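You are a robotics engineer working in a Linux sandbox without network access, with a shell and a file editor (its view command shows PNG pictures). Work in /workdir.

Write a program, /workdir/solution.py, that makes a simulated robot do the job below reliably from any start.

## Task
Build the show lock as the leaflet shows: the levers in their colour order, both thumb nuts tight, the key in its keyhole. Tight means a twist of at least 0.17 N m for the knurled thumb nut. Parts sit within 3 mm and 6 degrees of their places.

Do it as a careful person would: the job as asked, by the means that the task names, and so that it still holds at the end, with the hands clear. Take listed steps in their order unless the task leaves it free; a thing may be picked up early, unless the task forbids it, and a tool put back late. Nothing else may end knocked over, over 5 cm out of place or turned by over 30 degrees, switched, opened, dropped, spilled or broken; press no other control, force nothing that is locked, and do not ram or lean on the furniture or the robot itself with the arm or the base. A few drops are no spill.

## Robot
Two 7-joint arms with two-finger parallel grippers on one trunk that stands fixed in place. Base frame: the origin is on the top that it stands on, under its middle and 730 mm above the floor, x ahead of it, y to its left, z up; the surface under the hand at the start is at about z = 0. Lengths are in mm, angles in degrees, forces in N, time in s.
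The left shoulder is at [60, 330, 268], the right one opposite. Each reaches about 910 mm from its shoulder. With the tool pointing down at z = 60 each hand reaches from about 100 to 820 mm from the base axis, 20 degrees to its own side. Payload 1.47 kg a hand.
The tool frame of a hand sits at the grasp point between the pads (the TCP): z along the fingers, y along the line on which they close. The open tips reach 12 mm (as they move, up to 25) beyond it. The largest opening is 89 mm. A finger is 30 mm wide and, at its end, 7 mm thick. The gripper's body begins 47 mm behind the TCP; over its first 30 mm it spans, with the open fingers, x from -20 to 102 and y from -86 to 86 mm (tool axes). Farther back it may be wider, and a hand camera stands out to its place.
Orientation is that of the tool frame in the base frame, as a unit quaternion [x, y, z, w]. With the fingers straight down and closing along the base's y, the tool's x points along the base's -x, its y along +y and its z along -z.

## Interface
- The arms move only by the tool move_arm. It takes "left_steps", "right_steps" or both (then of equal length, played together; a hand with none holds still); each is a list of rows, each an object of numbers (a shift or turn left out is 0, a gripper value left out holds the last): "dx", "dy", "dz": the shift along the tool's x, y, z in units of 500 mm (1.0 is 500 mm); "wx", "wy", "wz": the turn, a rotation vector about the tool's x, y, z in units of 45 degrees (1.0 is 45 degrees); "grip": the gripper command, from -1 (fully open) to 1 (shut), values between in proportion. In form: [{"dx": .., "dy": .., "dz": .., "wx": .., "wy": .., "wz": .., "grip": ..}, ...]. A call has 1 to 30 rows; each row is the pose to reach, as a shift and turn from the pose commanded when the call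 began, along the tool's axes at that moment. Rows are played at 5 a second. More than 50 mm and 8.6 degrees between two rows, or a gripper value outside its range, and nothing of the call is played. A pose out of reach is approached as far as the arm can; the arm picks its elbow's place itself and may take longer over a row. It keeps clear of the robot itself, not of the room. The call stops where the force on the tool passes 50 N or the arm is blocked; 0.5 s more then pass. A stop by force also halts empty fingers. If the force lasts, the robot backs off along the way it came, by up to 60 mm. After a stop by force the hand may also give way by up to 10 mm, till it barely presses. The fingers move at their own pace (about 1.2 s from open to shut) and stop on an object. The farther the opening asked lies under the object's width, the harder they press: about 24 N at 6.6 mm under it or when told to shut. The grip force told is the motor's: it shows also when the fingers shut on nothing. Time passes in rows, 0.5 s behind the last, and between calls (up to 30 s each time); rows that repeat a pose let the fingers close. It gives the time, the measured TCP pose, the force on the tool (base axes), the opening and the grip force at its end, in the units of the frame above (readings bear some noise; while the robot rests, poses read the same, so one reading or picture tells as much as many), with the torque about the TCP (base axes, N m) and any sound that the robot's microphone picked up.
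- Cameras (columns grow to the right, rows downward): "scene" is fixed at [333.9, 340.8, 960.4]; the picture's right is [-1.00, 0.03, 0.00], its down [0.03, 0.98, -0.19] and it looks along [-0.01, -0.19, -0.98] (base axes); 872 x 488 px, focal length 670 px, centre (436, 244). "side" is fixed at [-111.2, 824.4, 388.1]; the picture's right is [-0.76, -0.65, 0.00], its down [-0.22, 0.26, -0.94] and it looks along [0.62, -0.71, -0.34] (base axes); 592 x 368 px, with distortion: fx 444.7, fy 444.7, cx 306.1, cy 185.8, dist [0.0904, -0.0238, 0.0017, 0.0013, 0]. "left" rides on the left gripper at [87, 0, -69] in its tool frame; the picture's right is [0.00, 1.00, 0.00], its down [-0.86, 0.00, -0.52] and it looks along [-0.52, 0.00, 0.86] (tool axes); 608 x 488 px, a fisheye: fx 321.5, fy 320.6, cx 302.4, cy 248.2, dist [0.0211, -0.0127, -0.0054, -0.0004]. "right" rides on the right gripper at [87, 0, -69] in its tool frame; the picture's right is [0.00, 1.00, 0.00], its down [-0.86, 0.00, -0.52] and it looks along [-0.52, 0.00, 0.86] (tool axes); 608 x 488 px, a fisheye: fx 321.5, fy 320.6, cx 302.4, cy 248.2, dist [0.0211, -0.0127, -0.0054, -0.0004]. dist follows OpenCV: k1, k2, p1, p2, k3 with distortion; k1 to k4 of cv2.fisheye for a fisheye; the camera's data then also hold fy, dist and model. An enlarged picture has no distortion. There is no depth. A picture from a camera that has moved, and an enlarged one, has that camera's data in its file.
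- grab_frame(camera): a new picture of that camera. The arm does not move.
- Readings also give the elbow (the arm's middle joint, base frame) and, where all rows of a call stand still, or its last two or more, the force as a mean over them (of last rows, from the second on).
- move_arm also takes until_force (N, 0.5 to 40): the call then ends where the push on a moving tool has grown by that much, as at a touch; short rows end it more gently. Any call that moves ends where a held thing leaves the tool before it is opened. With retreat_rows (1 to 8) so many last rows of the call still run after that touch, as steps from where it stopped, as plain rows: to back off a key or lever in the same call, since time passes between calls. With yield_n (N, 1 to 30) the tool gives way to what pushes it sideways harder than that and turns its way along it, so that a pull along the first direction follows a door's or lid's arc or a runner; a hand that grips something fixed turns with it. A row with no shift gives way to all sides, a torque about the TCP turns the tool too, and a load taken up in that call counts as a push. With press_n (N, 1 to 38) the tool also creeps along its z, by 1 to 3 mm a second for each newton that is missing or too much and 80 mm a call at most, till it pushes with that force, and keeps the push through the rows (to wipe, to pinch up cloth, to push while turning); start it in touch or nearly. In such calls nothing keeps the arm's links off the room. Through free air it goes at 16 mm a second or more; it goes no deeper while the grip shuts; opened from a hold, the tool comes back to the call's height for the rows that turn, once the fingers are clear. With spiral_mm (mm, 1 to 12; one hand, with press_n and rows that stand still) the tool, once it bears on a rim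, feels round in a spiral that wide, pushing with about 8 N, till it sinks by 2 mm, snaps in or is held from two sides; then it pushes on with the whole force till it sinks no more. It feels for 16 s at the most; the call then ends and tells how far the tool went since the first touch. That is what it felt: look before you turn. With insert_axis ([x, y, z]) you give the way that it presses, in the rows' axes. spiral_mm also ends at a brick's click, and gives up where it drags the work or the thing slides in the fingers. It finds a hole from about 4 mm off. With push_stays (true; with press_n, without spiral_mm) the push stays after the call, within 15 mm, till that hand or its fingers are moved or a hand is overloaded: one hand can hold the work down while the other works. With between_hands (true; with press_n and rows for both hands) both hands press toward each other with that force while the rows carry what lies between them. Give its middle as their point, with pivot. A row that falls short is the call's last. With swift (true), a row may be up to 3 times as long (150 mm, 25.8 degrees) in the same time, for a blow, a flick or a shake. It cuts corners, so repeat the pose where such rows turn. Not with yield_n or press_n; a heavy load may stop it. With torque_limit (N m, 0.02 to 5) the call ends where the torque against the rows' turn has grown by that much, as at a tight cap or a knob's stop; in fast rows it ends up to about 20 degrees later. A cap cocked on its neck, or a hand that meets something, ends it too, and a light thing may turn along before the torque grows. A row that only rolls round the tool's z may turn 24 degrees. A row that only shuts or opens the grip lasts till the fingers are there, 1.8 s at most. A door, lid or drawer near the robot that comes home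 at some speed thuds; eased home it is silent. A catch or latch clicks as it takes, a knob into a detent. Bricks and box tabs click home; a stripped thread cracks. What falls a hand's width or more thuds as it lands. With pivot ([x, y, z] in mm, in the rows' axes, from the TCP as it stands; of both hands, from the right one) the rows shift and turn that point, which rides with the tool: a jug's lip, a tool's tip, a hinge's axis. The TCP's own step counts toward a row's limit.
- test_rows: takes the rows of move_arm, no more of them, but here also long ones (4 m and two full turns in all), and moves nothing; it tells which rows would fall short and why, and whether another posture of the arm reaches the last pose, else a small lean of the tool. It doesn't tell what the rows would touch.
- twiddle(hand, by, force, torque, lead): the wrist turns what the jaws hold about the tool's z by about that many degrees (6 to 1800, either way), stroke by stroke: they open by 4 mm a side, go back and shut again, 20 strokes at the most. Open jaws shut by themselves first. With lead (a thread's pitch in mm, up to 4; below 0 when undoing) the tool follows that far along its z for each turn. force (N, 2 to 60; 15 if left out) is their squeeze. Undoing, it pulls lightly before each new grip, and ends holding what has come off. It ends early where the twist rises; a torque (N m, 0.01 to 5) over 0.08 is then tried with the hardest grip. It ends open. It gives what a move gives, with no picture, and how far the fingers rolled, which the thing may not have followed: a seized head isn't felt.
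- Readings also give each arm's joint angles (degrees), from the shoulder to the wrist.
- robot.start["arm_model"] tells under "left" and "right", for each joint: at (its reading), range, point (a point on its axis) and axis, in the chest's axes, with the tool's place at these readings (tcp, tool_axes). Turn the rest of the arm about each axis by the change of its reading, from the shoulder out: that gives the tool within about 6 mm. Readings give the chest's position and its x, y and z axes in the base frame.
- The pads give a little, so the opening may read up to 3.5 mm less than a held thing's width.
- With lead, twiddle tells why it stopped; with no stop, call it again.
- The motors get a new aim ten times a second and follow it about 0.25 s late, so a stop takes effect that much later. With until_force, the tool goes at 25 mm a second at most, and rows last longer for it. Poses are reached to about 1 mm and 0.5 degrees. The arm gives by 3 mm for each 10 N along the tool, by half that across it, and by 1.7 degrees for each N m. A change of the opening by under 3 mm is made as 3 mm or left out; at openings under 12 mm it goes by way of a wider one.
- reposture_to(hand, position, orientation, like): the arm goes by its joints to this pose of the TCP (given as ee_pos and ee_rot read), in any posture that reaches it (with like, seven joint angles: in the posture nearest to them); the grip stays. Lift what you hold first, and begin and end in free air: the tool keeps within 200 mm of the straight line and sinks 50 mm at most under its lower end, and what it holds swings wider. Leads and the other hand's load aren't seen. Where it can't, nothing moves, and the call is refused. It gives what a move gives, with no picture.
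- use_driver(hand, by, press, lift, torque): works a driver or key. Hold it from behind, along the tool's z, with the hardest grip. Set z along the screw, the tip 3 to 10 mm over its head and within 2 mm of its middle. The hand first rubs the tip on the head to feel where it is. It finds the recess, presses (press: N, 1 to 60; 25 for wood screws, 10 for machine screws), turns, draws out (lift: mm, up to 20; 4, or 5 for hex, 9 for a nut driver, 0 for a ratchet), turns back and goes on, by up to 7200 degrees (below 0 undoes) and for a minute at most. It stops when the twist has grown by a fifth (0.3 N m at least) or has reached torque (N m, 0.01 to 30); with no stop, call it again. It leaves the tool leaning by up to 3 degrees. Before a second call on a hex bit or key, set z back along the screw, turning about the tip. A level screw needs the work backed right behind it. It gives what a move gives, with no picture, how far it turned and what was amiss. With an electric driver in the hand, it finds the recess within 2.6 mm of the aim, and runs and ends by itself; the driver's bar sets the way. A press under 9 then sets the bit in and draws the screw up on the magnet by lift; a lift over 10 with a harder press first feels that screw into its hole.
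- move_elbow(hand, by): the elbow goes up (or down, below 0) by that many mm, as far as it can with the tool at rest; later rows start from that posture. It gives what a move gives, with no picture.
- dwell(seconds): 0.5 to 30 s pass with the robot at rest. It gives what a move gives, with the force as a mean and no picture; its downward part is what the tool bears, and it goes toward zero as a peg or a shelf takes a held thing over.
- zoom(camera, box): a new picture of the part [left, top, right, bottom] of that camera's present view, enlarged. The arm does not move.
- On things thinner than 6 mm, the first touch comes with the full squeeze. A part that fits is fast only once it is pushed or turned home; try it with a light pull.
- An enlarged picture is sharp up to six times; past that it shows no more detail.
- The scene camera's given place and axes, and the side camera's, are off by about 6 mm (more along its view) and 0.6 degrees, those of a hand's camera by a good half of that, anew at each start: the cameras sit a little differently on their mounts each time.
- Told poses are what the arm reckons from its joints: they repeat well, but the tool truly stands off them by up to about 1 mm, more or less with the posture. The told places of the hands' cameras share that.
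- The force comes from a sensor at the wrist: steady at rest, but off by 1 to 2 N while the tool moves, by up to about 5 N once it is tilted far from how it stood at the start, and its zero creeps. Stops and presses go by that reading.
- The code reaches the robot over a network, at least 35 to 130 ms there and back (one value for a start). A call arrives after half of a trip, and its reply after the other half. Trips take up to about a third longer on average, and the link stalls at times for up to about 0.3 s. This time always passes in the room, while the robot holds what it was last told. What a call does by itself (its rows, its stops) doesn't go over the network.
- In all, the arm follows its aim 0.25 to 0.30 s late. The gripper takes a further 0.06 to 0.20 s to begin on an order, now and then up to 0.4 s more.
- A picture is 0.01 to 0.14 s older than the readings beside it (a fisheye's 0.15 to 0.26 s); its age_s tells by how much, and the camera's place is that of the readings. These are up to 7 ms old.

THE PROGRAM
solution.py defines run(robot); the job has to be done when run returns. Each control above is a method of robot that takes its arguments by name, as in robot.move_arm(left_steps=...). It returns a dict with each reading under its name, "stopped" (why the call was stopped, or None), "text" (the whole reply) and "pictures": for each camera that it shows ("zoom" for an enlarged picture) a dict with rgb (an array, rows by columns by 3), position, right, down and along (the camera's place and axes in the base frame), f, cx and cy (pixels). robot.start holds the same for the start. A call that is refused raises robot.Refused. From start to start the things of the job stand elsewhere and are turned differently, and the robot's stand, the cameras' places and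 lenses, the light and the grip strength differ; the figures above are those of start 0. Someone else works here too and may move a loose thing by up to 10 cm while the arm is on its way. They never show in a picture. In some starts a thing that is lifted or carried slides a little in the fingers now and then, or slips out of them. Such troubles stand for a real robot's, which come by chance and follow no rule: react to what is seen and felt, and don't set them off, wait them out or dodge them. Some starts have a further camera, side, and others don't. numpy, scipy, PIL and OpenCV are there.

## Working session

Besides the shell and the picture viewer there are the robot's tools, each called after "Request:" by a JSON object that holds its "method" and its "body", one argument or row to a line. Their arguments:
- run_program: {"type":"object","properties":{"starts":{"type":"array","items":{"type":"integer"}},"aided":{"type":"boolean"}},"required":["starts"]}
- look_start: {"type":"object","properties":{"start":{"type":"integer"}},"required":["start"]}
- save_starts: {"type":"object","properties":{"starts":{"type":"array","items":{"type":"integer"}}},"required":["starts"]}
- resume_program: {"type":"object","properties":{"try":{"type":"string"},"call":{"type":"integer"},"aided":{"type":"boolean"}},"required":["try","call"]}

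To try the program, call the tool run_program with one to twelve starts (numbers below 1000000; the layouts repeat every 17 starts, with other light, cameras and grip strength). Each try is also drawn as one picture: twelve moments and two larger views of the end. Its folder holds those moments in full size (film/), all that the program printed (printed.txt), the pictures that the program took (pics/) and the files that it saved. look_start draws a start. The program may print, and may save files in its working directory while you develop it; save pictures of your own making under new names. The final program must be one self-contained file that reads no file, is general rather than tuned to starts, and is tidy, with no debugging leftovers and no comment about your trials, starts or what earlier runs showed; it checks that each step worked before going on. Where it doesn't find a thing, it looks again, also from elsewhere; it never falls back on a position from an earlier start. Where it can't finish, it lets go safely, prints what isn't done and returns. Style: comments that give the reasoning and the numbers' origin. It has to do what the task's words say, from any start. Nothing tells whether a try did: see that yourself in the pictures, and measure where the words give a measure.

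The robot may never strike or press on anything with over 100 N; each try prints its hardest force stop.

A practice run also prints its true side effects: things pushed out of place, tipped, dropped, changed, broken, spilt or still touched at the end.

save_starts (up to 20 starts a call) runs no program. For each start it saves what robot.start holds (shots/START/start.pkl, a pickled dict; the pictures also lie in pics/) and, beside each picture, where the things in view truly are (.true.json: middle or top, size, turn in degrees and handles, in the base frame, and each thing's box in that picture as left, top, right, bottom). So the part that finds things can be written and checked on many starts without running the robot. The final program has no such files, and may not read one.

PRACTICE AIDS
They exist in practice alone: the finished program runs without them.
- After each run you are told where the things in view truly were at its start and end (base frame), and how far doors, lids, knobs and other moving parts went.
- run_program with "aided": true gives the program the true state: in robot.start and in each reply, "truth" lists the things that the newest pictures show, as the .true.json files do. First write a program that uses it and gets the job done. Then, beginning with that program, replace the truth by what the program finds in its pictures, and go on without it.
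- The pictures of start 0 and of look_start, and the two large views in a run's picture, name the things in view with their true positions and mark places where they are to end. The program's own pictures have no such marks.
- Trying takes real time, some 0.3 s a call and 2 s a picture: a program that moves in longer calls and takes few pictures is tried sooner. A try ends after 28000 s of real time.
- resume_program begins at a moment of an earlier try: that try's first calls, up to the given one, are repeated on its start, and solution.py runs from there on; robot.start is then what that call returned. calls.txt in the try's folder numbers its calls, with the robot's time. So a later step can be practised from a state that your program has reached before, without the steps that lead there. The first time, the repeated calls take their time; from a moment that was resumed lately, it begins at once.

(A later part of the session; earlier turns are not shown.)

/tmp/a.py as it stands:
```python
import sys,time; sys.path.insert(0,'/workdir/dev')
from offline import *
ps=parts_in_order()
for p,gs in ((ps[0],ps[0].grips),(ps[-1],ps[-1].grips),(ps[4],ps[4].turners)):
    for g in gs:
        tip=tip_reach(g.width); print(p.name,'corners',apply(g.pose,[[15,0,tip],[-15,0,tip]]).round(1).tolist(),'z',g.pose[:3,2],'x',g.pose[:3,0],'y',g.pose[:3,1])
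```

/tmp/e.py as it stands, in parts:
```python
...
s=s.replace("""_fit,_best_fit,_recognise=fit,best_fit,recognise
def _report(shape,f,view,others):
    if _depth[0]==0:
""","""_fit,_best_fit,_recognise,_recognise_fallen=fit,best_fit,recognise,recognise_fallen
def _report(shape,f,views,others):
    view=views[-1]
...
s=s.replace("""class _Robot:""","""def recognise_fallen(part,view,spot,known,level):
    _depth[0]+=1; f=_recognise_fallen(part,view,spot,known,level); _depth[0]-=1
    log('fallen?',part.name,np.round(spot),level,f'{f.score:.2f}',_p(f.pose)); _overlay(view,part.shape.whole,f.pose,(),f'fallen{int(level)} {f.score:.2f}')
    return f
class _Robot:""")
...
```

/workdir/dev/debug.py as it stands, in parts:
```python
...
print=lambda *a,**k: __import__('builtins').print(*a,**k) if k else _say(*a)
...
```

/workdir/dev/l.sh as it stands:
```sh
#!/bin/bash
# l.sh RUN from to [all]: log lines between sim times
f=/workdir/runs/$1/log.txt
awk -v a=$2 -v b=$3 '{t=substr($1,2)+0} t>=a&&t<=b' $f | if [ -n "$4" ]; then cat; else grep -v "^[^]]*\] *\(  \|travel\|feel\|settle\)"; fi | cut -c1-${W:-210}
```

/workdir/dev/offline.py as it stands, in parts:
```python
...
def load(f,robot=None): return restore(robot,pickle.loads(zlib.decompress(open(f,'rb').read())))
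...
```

View /workdir/runs/018_start1/film.png

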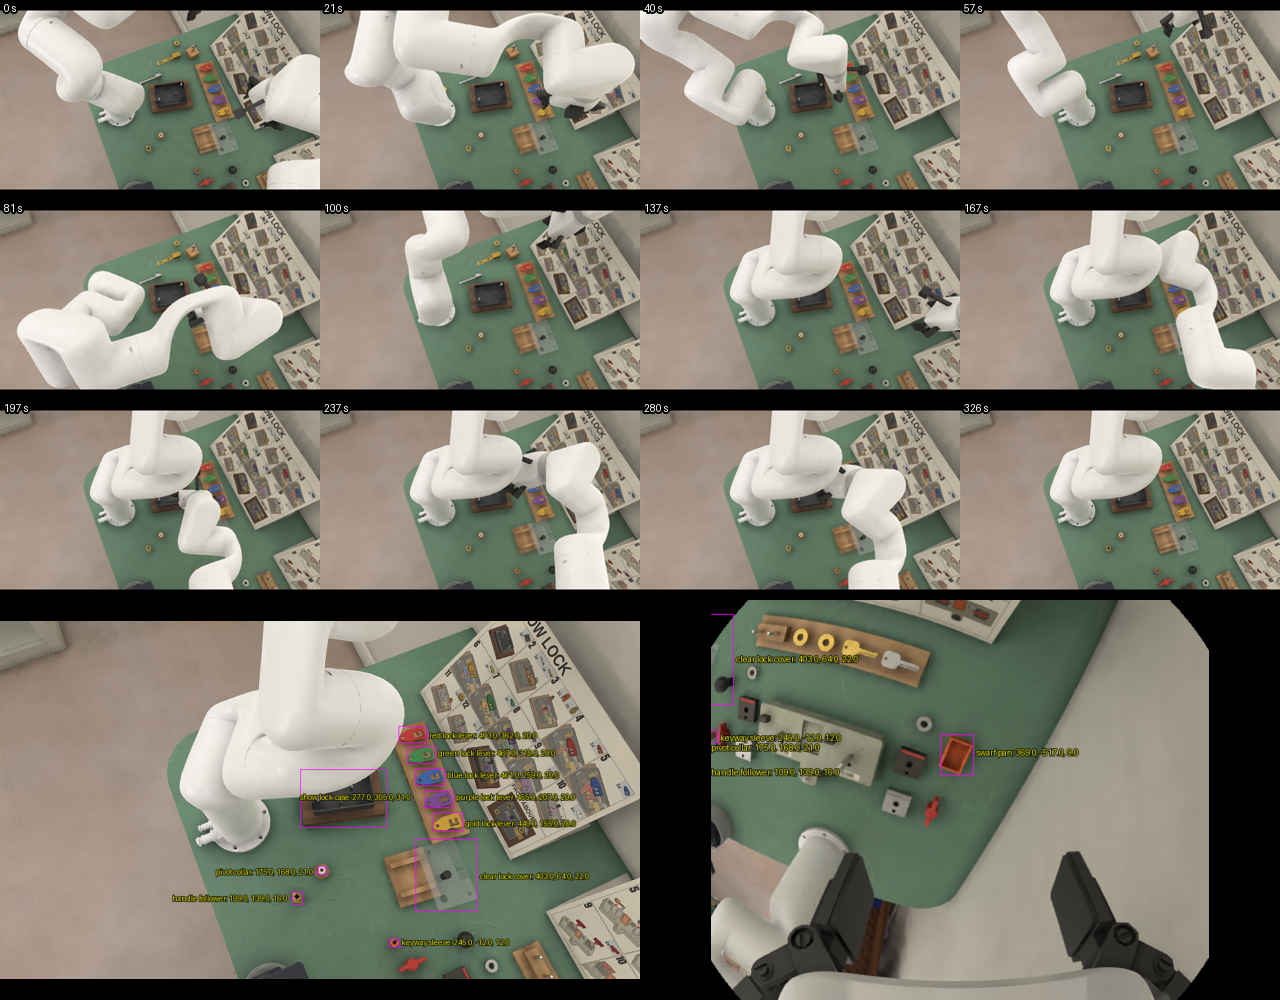

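```bash
cd /workdir && ls runs/018_start12/film; grep -h "leant" runs/018_start12/log.txt | cut -c1-520; python3 - <<'EOF'
import json,glob
T={}
for f in glob.glob('/workdir/shots/*/pics/*.true.json'):
    for t in json.load(open(f))['things']:
        c=t['centre']
        if 'lock' not in t['name']: T.setdefault(t['name'],[]).append((c,t.get('size')))
for k,v in T.items(): print(k,len(v),v[0],max(c[2]+s[2]/2 for c,s in v if s))
EOF
sed -n 480,486p runs/018_start12/calls.txt
```

```text
00_0s.png
01_50s.png
02_88s.png
03_149s.png
04_236s.png
05_332s.png
06_514s.png
07_667s.png
08_830s.png
09_1028s.png
10_1247s.png
11_1612s.png
[653s c485]    move_arm {} | the right wrist leant on something, up to 54 N hardest press of base, trunk or arm so far: 52 N stops so far: 1 stopped in row 3 (right hand): the arm was blocked (hand on something outside); the commanded pose is now the measured one [201.3, 32.0, 109.5] F [-1.0, -0.6, -2.2] M [0.33, 0.11, -0.22] gap 14.0
[663s c509]    move_arm {} | the right wrist leant on something, up to 55 N hardest press of base, trunk or arm so far: 53 N stops so far: 2 stopped in row 14 (right hand): the arm was blocked (hand on something outside); the commanded pose is now the measured one [198.4, 52.7, 113.8] F [-1.1, -0.5, -2.6] M [0.36, 0.13, -0.22] gap 14.0
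[677s c546]    move_arm {} | the right wrist leant on something, up to 45 N hardest press of base, trunk or arm so far: 53 N stops so far: 3 stopped in row 4 (right hand): the arm was blocked (hand on something outside); the commanded pose is now the measured one [190.0, 90.9, 89.7] F [-1.0, -0.8, -2.8] M [0.38, 0.14, -0.23] gap 14.0
[694s c592]    move_arm {'until_force': 4.0} | the right forearm leant on something, up to 32 N hardest press of base, trunk or arm so far: 54 N stops so far: 4 stopped in row 4 (right hand): the arm was blocked (forearm on something outside); the commanded pose is now the measured one [169.1, 90.6, 78.0] F [-1.1, -0.8, -2.9] M [0.39, 0.15, -0.24] gap 14.0
pivot collar 68 ([250.0, 21.0, 21.0], [15.0, 14.0, 5.0]) 23.5
latch bar 68 ([328.0, 395.0, 10.0], [102.0, 14.0, 20.0]) 20.0
handle follower 68 ([236.0, -110.0, 16.0], [19.0, 28.0, 32.0]) 32.0
keyway sleeve 68 ([209.0, 48.0, 12.0], [15.0, 15.0, 23.0]) 23.5
knurled thumb nut 136 ([386.0, 425.0, 7.0], [24.0, 23.0, 13.0]) 13.5
cover rest 12 ([369.0, -18.0, 9.0], [104.0, 84.0, 18.0]) 18.0
480 634.4 s zoom
481 637.9 s move_arm
482 638.4 s test_rows
483 645.1 s move_arm
484 652.0 s move_arm
485 653.1 s move_arm
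486 654.7 s dwell
```

View /workdir/runs/018_start12/film.png

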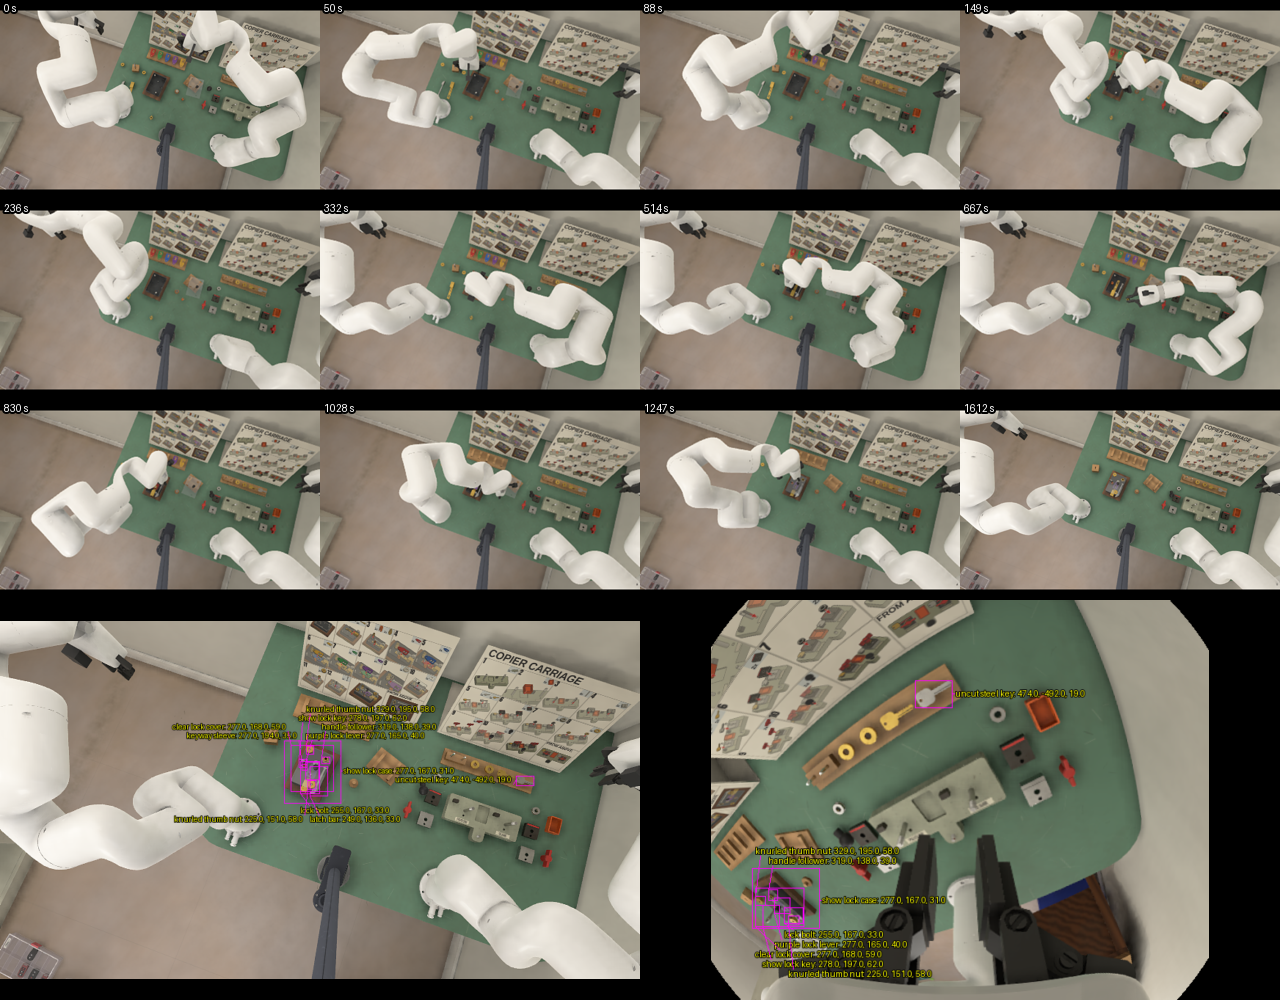

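```bash
cd /workdir && export W=170; dev/l.sh 018_start8 235 430 all | grep -v "settle\|test:\|travel\|reposture"; echo; dev/l.sh 018_start15 280 345 all | grep -v "settle\|test:\|travel\|reposture"; echo;  dev/l.sh 018_start11 215 275 all | grep -v "settle\|test:\|travel\|reposture"
```

```text
[237s c150]    move_arm {'until_force': 4} | stopped in row 16 (left hand): TOUCH line, as far along as the tool got [278.1, 73.5, 54.5] F [0.1, -0.1, 0.3] M [0.02, 0.04,
[237s c150] feel left 1.85 off [-0.22  0.19  1.85 -0.   -0.    0.  ] F [0.1, -0.1, 0.3]
[242s c154]   fit CASE 0.80 (275.6,132.1,-0.1 y-90.0 l0.0)
[242s c155]   fit BOLT 0.99 (277.5,110.8,22.6 y-90.2 l0.5)
[242s c155] inspect >>> bolt [0.4 0.5] [-0.4 -0.1 -0.  -0.5 -0.1 -0.2]
[244s c158] plan === sleeve (127.3,118.6,-0.1 y13.7 l0.1) left cost 3.8 gap 25.0 pick [-72. 219.  38.  -4.  -0.  -0.  -0.] place [ -46.  277.   61. -134.]
[251s c162]   fit SLEEVE 0.99 (127.9,118.9,-0.3 y13.7 l0.0)
[256s c165] feel left 0.13 off [-0.71  0.16  0.14  0.   -0.17 -0.31] F [-0.1, -0.1, 0.5]
[258s c167] install TROUBLE the fingers do not hold the sleeve as they should
[258s c167] PRINT Another attempt is needed: the fingers do not hold the sleeve as they should.
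[265s c170] recover done
[288s c179]   fit CASE 0.99 (277.8,133.4,-5.5 y-90.0 l0.2)
[294s c183]   fit CASE 0.88 (278.5,129.7,-5.6 y-90.1 l0.3)
[301s c187]   fit CASE 0.99 (275.0,128.2,-5.4 y-90.0 l0.4)
[306s c191]   fit CASE 0.99 (272.2,130.4,-5.3 y-90.0 l0.4)
[312s c195]   fit CASE 0.93 (273.6,133.9,-5.3 y-90.0 l0.4)
[312s c195] calibrate right fix [-1.05  0.57 -5.96  0.31 -0.02 -0.11] case (275.4,131.1,-0.1 y-89.9 l0.1)
[315s c198] plan === sleeve (127.9,118.9,-0.3 y13.7 l0.0) right cost 4.4 gap 25.0 pick [ 82. 457.  38.  22.   0.   0.  -0.] place [ 67. 497.  61. -67.]
[327s c203]   fit SLEEVE 0.00 (127.9,118.9,-0.3 y13.7 l0.0)
[334s c208] fallen? sleeve [330. 211.  14.] True 0.97 (322.6,191.4,25.9 y177.4 l93.5)
[342s c212]   fit SLEEVEw 0.60 (328.1,192.4,18.2 y176.0 l95.2)
[348s c216]   fit SLEEVEw 0.51 (330.6,193.1,14.9 y-178.8 l88.4)
[356s c220]   fit SLEEVEw 0.67 (332.9,193.2,11.7 y-179.8 l89.7)
[356s c220] confirm sleeve False None
[367s c226] fallen? sleeve [223. 149.  14.] True 0.56 (213.9,131.9,33.3 y178.9 l92.4)
[367s c226] fallen? sleeve [223. 149.  14.] False 0.57 (211.0,134.1,38.7 y167.8 l94.7)
[367s c227] fallen? sleeve [225. 197.  14.] True 0.83 (235.6,171.1,26.6 y173.5 l96.8)
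[390s c231]   fit SLEEVEw 0.76 (239.5,172.2,20.1 y174.3 l96.1)
[390s c231] confirm sleeve True (239.5,172.2,20.1 y174.3 l96.1)
[390s c231] find sleeve (239.5,172.2,20.1 y174.3 l96.1)
[407s c239] plan === sleeve (239.5,172.2,20.1 y174.3 l96.1) NONE
[407s c239] plan_drag === sleeve (239.5,172.2,20.1 y174.3 l96.1) to (209.5,172.2,20.1 y174.3 l96.1) NONE
[407s c239] plan_drag === sleeve (239.5,172.2,20.1 y174.3 l96.1) to (213.5,187.2,20.1 y174.3 l96.1) NONE
[407s c239] plan_drag === sleeve (239.5,172.2,20.1 y174.3 l96.1) to (213.5,157.2,20.1 y174.3 l96.1) NONE
[407s c239] plan_drag === sleeve (239.5,172.2,20.1 y174.3 l96.1) to (239.5,202.2,20.1 y174.3 l96.1) NONE
[407s c239] install TROUBLE no arm can get at the sleeve
[407s c239] PRINT Another attempt is needed: no arm can get at the sleeve.
[411s c240] recover done
[420s c246] fallen? sleeve [181.  59.  14.] True 0.94 (179.0,56.8,22.5 y-162.7 l180.0)
[427s c250]   fit SLEEVEw 0.91 (179.4,57.1,23.2 y-163.8 l179.9)
[427s c250] confirm sleeve True (179.4,57.1,0.0 y16.2 l0.0)
[427s c250] find sleeve (179.4,57.1,0.0 y16.2 l0.0)

[290s c183]   fit SLEEVE 0.99 (432.9,-50.3,-0.2 y-67.1 l0.1)
[295s c186] feel left -0.78 off [ 0.59  0.19 -0.79 -0.34 -0.    0.04] F [0.1, 0.1, 0.0]
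[301s c190] install TROUBLE the fingers do not hold the sleeve as they should
[301s c190] PRINT Another attempt is needed: the fingers do not hold the sleeve as they should.
[307s c193] recover done
[307s c195] plan === sleeve (432.9,-50.3,-0.2 y-67.1 l0.1) left cost 2.0 gap 25.0 pick [ -45.  534.   38. -112.    0.   -0.    0.] place [ -51.  285.   61. -129.]
[320s c200]   fit SLEEVE 0.04 (429.4,-40.1,-0.2 y-64.0 l0.1)
[324s c205] fallen? sleeve [ 432. -137.   14.] True 0.98 (430.9,-137.8,21.6 y117.1 l179.6)
[332s c209]   fit SLEEVEw 0.93 (430.6,-137.3,22.7 y115.3 l179.6)
[332s c209] confirm sleeve True (430.6,-137.3,0.0 y-64.7 l0.0)
[332s c209] find sleeve (430.6,-137.3,0.0 y-64.7 l0.0)
[332s c211] plan === sleeve (430.6,-137.3,0.0 y-64.7 l0.0) left cost 3.2 gap 25.0 pick [-51. 597.  38.  77.   0.  -0.  -0.] place [-51. 285.  61.  51.]

[217s c155]   fit CASE 0.82 (355.1,130.9,0.1 y89.8 l0.0)
[217s c156]   fit BOLT 0.97 (353.4,152.5,22.2 y89.6 l0.7)
[217s c156] inspect >>> bolt [0.7 0.7] [-0.  -0.3 -0.6  0.5 -0.4 -0.2]
[217s c158] plan === sleeve (275.2,-42.0,-0.2 y-8.0 l0.2) left cost 1.3 gap 25.0 pick [-60. 428.  38. -38.   0.   0.  -0.] place [-32. 375.  61.  32.]
[225s c162]   fit SLEEVE 0.98 (275.2,-41.1,-0.4 y-8.3 l0.1)
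[230s c165] feel left 0.23 off [ 0.55 -0.32  0.23  0.27 -0.26 -0.18] F [0.0, 0.0, 0.9]
[234s c168] install TROUBLE the fingers do not hold the sleeve as they should
[234s c168] PRINT Another attempt is needed: the fingers do not hold the sleeve as they should.
[240s c171] recover done
[240s c173] plan === sleeve (275.2,-41.1,-0.4 y-8.3 l0.1) left cost 3.6 gap 25.0 pick [-60. 427.  38. 141.  -0.  -0.  -0.] place [ -32.  375.   61. -148.]
[252s c178]   fit SLEEVE 0.00 (275.2,-41.1,-0.4 y-8.3 l0.1)
[257s c183] fallen? sleeve [332. -64.  14.] True 0.99 (330.7,-66.3,21.5 y174.3 l179.9)
[264s c187]   fit SLEEVEw 0.77 (330.2,-65.2,23.3 y175.1 l179.6)
[264s c187] confirm sleeve True (330.2,-65.3,0.0 y-4.9 l0.0)
[264s c187] find sleeve (330.2,-65.3,0.0 y-4.9 l0.0)
[264s c189] plan === sleeve (330.2,-65.3,0.0 y-4.9 l0.0) left cost 14.3 gap 20.0 pick [-55. 477.  38. -39.  -0.  -0.  -0.] place [-32. 375.  61.  32.]
```

```bash
cd /workdir && wc -l src/*.py && cat dev/build.sh
```

```text
   28 src/00_head.py
   62 src/10_geometry.py
  181 src/20_shapes.py
   71 src/25_parts.py
  182 src/30_vision.py
   33 src/35_colour.py
  267 src/40_arm.py
  147 src/45_job.py
  184 src/50_table.py
  329 src/60_bench.py
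  183 src/65_plan.py
  355 src/70_build.py
 2022 total
#!/bin/bash
cd /workdir; cat src/*.py > solution.py
for a in "$@"; do cat dev/$a.py >> solution.py; done
python3 -m py_compile solution.py && rm -rf __pycache__ && wc -l solution.py
```

```bash
cd /workdir && cat src/00_head.py src/10_geometry.py src/40_arm.py
```

```text
"""Builds the show lock as its leaflet shows.

The hand cameras do all the seeing. Each thing has an edge model; colour says where to look,
and fitting the model to an enlarged picture says exactly where it is. The cameras are first
calibrated on the lock case. Before a part goes in, the part in the fingers and the case are
measured from the same spot, so that slips and the arm's own errors cancel. Every step is
checked by touch and by sight before the next begins.

Sizes were measured on close pictures of the parts, seats on the leaflet's view from above.
"""
from collections import Counter, namedtuple
from contextlib import suppress
from dataclasses import dataclass, field
from functools import cache, cached_property
from itertools import chain, islice, product

import cv2
import numpy as np
from numpy.linalg import inv
from scipy.optimize import least_squares
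from scipy.spatial import ConvexHull
from scipy.spatial.transform import Rotation


class Trouble(Exception):
    """A step did not work out; it may be worth another attempt."""


# ---------------------------------------------------------------------------------------
# Poses: 4 x 4 matrices, millimetres and degrees
# ---------------------------------------------------------------------------------------

UP = np.array([0.0, 0.0, 1.0])


def pose(x=0.0, y=0.0, z=0.0, yaw=0.0, pitch=0.0, roll=0.0):
    T = np.eye(4)
    T[:3, :3] = Rotation.from_euler("ZYX", [yaw, pitch, roll], degrees=True).as_matrix()
    T[:3, 3] = x, y, z
    return T


def step(v):
    """The pose of a 6-vector: a shift and a rotation vector in degrees."""
    T = np.eye(4)
    T[:3, :3] = cv2.Rodrigues(np.radians(np.asarray(v[3:], float)))[0]
    T[:3, 3] = v[:3]
    return T


def between(A, B):
    """The 6-vector that leads from A to B, in A's axes."""
    D = inv(A) @ B
    return np.r_[D[:3, 3], Rotation.from_matrix(D[:3, :3]).as_rotvec(degrees=True)]


def apply(T, points):
    return np.asarray(points, float) @ T[:3, :3].T + T[:3, 3]


def unit(v):
    return v / (np.linalg.norm(v, axis=-1, keepdims=True) + 1e-12)


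def angle(a, b):
    return np.degrees(np.arccos(np.clip(unit(a) @ unit(b), -1, 1)))


def raised(T, dz):
    return pose(z=dz) @ T


def yaw_of(T):
    return np.degrees(np.arctan2(T[1, 0], T[0, 0]))


def lean_of(T):
    """Angle between the pose's z axis and straight up."""
    return angle(T[:3, 2], UP)


def wrap(angle, period=360.0):
    return (angle + period / 2) % period - period / 2


def downward(x, y, z, yaw, tilt=0.0):
    """Tool pointing down, its camera looking toward yaw; tilt swings the fingers that way."""
    return pose(x, y, z, yaw, pitch=180 - tilt)


# ---------------------------------------------------------------------------------------
# An arm with its gripper and camera
# ---------------------------------------------------------------------------------------

OPEN = 88.7
CARRY = 165.0       # TCP height at which any held part passes over the key, the tallest thing
ELBOW_ROOM = 240.0  # from this distance to its shoulder on, a hand can take any twist


def tip_reach(gap):
    """How far the finger tips reach beyond the TCP (felt on the table at these openings)."""
    return np.interp(gap, [0, 13, 22, 31, 40, 53, 67, OPEN],
                     [24.8, 25.5, 25.4, 25.0, 24.4, 22.8, 19.8, 12.0])


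def finger_shape(gap):
    """Both fingers in the tool's frame: a plate, and a narrower backing that ends short of it.

    They are drawn 0.7 mm too thick, because edges that sink into the soft pads mislead.
    """
    tip, y = tip_reach(gap), gap / 2
    return Shape(*(Prism(rect(-half, half, *sorted((side * near, side * far))), tip - 60, end, (), "")
                   for side in (1, -1)
                   for half, near, far, end in ((15.5, y - 0.7, y + 7.5, tip + 0.5),
                                                (8.5, y + 7, y + 14, tip - 6))))


@cache
def pad_points(gap):
    """Points just inside both fingers' plates, in the tool's frame."""
    return np.array([(x, side * (gap / 2 + out), tip_reach(gap) - up) for x, side, out, up
                     in product(np.arange(-15, 16, 2.5), (1, -1), (0.8, 5), np.arange(0, 40, 2.5))])


@cache
def hand_points(gap):
    """Points on the hand's outside, in the tool's frame, for keeping it clear of things."""
    tip, y = tip_reach(gap), gap / 2
    half = [(x, y + out, tip) for x in range(-15, 16, 3) for out in (0, 3.5, 7)]
    half += [(x, y + out, tip - up) for x in (-15, 15) for out in (0, 7) for up in range(4, 40, 5)]
    half += [(x, y + out, tip - 7) for x in range(-8, 9, 4) for out in (10, 13)]
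    half += [(x, y + 14, tip - 40) for x in (-14, 14)]
    half += [(0, y + 30, tip - 55), (0, y + 47, tip - 66)]
    half += [(x, b, z) for b in (0, 25, 48) for x, z in ((-20, -47), (24, -47))]
    half += [(x, b, z) for b in (0, 22) for x, z in ((-56, -76), (-56, -116), (68, -72),
                                                     (87, -57), (105, -66), (105, -100))]
    half += [(r * np.cos(a), r * np.sin(a), z) for a in np.linspace(0, np.pi, 5)
             for r, z in ((45, -130), (45, -190), (55, -250), (55, -310))]
    return np.vstack([half, np.multiply(half, [1, -1, 1])])


def eased(length, stride):
    """Shares of a way, row by row: speeding up and slowing down, no row longer than stride."""
    n = int(1.5 * length / stride) + 2
    u = np.arange(1, n + 1) / n
    return u * u * (3 - 2 * u)


class Arm:
    def __init__(self, robot, side, readings):
        self.robot, self.side, self.readings = robot, side, readings
        self.sign = 1 if side == "left" else -1
        self.shoulder = np.add(robot.start["arm_model"][side]["point"][0],
                               robot.start["chest position"])
        self.lens = robot.start["pictures"][side]
        self.mount = inv(self.pose) @ View(self.lens).told
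        self.fix, self.calibrated, self.stuck = np.eye(4), False, False

    # --- readings

    def call(self, name, **arguments):
        try:
            reply = getattr(self.robot, name)(**arguments)
        except self.robot.Refused as refusal:
            raise Trouble(f"{name} was refused: {refusal}") from refusal
        self.readings.update({k: v for k, v in reply.items() if k.startswith(("left_", "right_"))})
        return reply

    @property
    def pose(self):
        T = np.eye(4)
        T[:3, :3] = Rotation.from_quat(self.readings[self.side + "_ee_rot"]).as_matrix()
        T[:3, 3] = self.readings[self.side + "_ee_pos"]
        return T

    @property
    def gap(self):
        return self.readings[self.side + "_finger_gap"]

    @property
    def joints(self):
        return self.readings[self.side + "_joint angles"]

    # --- plain moves

    def rows(self, poses):
        rows, start, last = [], self.pose, np.zeros(3)
        for T in poses:
            v = between(start, T)
            other_way = v[3:] * (1 - 360 / (np.linalg.norm(v[3:]) + 1e-9))
            last = min(v[3:], other_way, key=lambda w: np.linalg.norm(w - last))
            rows.append(dict(zip(("dx", "dy", "dz", "wx", "wy", "wz"),
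                                 np.r_[v[:3] / 500, last / 45].tolist())))
        return {self.side + "_steps": rows}

    def play(self, poses, **options):
        """Runs through the poses; returns why it was stopped, if it was."""
        for i in range(0, len(poses), 30):
            stopped = self.call("move_arm", **self.rows(poses[i:i + 30]), **options)["stopped"]
            if stopped and "left the tool" in stopped:
                raise Trouble("the part has slipped out of the fingers")
            if stopped:
                return stopped
        return None

    def line(self, target, stride=30.0, start=None):
        start = self.pose if start is None else start
        v = between(start, target)
        length = max(np.linalg.norm(v[:3]), np.linalg.norm(v[3:]) * stride / 6)
        return [start @ step(v * s) for s in eased(length, stride)]

    def run(self, poses):
        stopped = self.play(poses)
        if stopped:
            raise Trouble(f"the {self.side} arm was stopped: {stopped}")
        if np.abs(between(self.pose, poses[-1])).max() > 6:
            self.stuck = True
            raise Trouble(f"the {self.side} arm has fallen short of its goal")

    def move(self, target, stride=30.0):
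        self.run(self.line(target, stride) + [target] * 2)

    def settle(self, target):
        """The motors' aim comes in steps of 1 mm and 0.46 degrees; this finds the nearest."""
        if np.abs(between(self.pose, target)).max() > 2:
            self.move(target, 12)
        for _ in range(4):
            shift, turn = (target - self.pose)[:3, 3], between(self.pose, target)[3:]
            shift *= np.abs(shift) > 0.55
            turn *= np.abs(turn) > 0.33
            if not shift.any() and not turn.any():
                return
            self.run([pose(*shift) @ self.pose @ step(np.r_[0, 0, 0, turn])] * 3)

    def feel(self, target, force=4.0, stride=2.0):
        """Goes straight to the target but stops at a touch; returns the way that is left."""
        start = self.pose
        v = between(start, target)
        n = int(np.linalg.norm(v[:3]) / stride) + 1
        self.play([start @ step(v * k / n) for k in range(1, n + 1)] + [target], until_force=force)
        return between(self.pose, target)[:3] @ v[:3] / (np.linalg.norm(v[:3]) + 1e-9)

    def set_gap(self, gap):
        grip = float(np.clip(1 - 2 * gap / OPEN, -1, 1))
        self.call("move_arm", **{self.side + "_steps": [{"grip": grip}] * 2})

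    # --- longer ways

    def polar(self, T):
        """Bearing and distance from the shoulder, height, the wrist's twist, and its lean."""
        dx, dy = T[:2, 3] - self.shoulder[:2]
        bearing, yaw = np.degrees(np.arctan2(dy, dx)), yaw_of(T) + 180
        lean = between(downward(*T[:3, 3], yaw), T)[3:]
        return np.r_[bearing, np.hypot(dx, dy), T[2, 3], wrap(yaw - bearing - 180), lean]

    def from_polar(self, p):
        a = np.radians(p[0])
        x, y = self.shoulder[:2] + p[1] * np.array([np.cos(a), np.sin(a)])
        return downward(x, y, p[2], p[3] + p[0] + 180) @ step(np.r_[0, 0, 0, p[4:]])

    def way(self, goal):
        """Up, round the shoulder and down. The wrist never twists through its end stop."""
        a, b = self.polar(self.pose), self.polar(goal)
        joint = self.sign * self.joints[6]
        a[3] = joint + wrap(a[3] - joint)
        high = [np.maximum(p, np.r_[-999, ELBOW_ROOM, CARRY, [-999] * 4]) for p in (a, b)]
        # Farther to the side than this stand the camera's post and the other arm.
        ahead = [np.r_[np.clip(p[0], -68, 68), p[1:]] for p in high]
        corners = [a, high[0], *ahead, high[1], b]
        poses = []
        for p, q in zip(corners, corners[1:]):
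            d = q - p
            turn = np.linalg.norm(np.r_[d[0] + d[3], d[4:]]) + np.linalg.norm(d[4:]) / 2
            length = max(np.linalg.norm([np.radians(d[0]) * max(p[1], q[1]), d[1], d[2]]), 5 * turn)
            if length > 0.5:
                poses += [self.from_polar(p + d * s) for s in eased(length, 38)]
        return poses + [goal]

    def reaches(self, goal, *then):
        poses = self.way(goal)
        keep = np.unique(np.linspace(0, len(poses) - 1, 30 - len(then)).round().astype(int))
        try:
            reply = self.call("test_rows", **self.rows([poses[i] for i in keep] + list(then)))
        except Trouble:
            return False
        return "every row is in reach" in reply["text"]

    def travel(self, goal):
        self.run(self.way(goal) + [goal])

    def retire(self, bearing, swing=0):
        """Goes out into free air and sorts the joints there, the shoulder swung aside so far."""
        twist = np.clip(self.polar(self.pose)[3], -90, 90)
        T = self.from_polar([bearing, 400, 330, twist, 0, 0, 0])
        if self.reaches(T):
            self.travel(T)
        like = np.array([-self.sign * bearing - swing, -20, swing, 120, 0, 75, self.sign * twist])
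        self.call("reposture_to", hand=self.side, position=T[:3, 3].tolist(), like=like.tolist(),
                  orientation=Rotation.from_matrix(T[:3, :3]).as_quat().tolist())
        self.stuck = False

    def unwind(self):
        """Long ways can wind the shoulder's joints against each other, toward their stops."""
        if self.stuck or abs(self.joints[2]) > 40:
            self.retire(np.clip(self.polar(self.pose)[0], -40, 55))

    def strain(self, T):
        """A rough measure of how awkward a pose is; infinite if it is not worth testing."""
        wrist = apply(T, [0, 0, -300])[:2]
        own, other = (np.linalg.norm(wrist - self.shoulder[:2] * [1, side]) for side in (1, -1))
        if not 165 < own < 735 or other < 110:
            return np.inf
        twist = abs(self.polar(T)[3])
        return (max(0, ELBOW_ROOM - own) / 10 + max(0, own - 650) / 12 + max(0, 190 - other) / 15
                + max(0, twist - 140) / 10 + twist / 300)

    # --- seeing

    def aim(self, point, distance, twist, tilt, apart_from=None):
        """Takes the camera to where it looks straight at the point; False if it cannot.

        If another eye is given, the two have to look from directions 20 degrees apart.
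        """
        T = downward(0, 0, 0, self.polar(pose(*point))[0] + 180 + twist, tilt)
        eye = point - distance * (T @ self.mount)[:3, 2]
        if apart_from is not None and angle(eye - point, apart_from - point) < 20:
            return False
        T = pose(*(eye - (T @ self.mount)[:3, 3])) @ T
        if not self.reaches(T):
            return False
        self.travel(T)
        self.rest()
        return True

    def rest(self):
        """A picture is up to 0.26 s older than its pose, so the arm has to stand still first."""
        self.call("dwell", seconds=0.5)

    def view(self, picture):
        return View(picture, self.fix, [(finger_shape(self.gap), self.pose)])

    def look(self):
        return self.view(self.call("grab_frame", camera=self.side)["pictures"][self.side])

    def look_closely(self, points, margin):
        """An enlarged picture that just holds the points, with a margin (mm) round them."""
        lens = View(self.lens)
        lens.pose = self.pose @ self.mount @ self.fix
        height, width = lens.image.shape[:2]
        uv = np.clip(lens.project(points), 0, [width, height])
        margin *= self.lens["f"] / np.linalg.norm(points.mean(0) - lens.eye)
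        half = np.clip(np.ptp(uv, axis=0).max() / 2 + margin, width / 12, height / 2)
        middle = np.clip((uv.min(0) + uv.max(0)) / 2, half, [width - half, height - half])
        box = np.r_[middle - half, middle + half].tolist()
        return self.view(self.call("zoom", camera=self.side, box=box)["pictures"]["zoom"])
```

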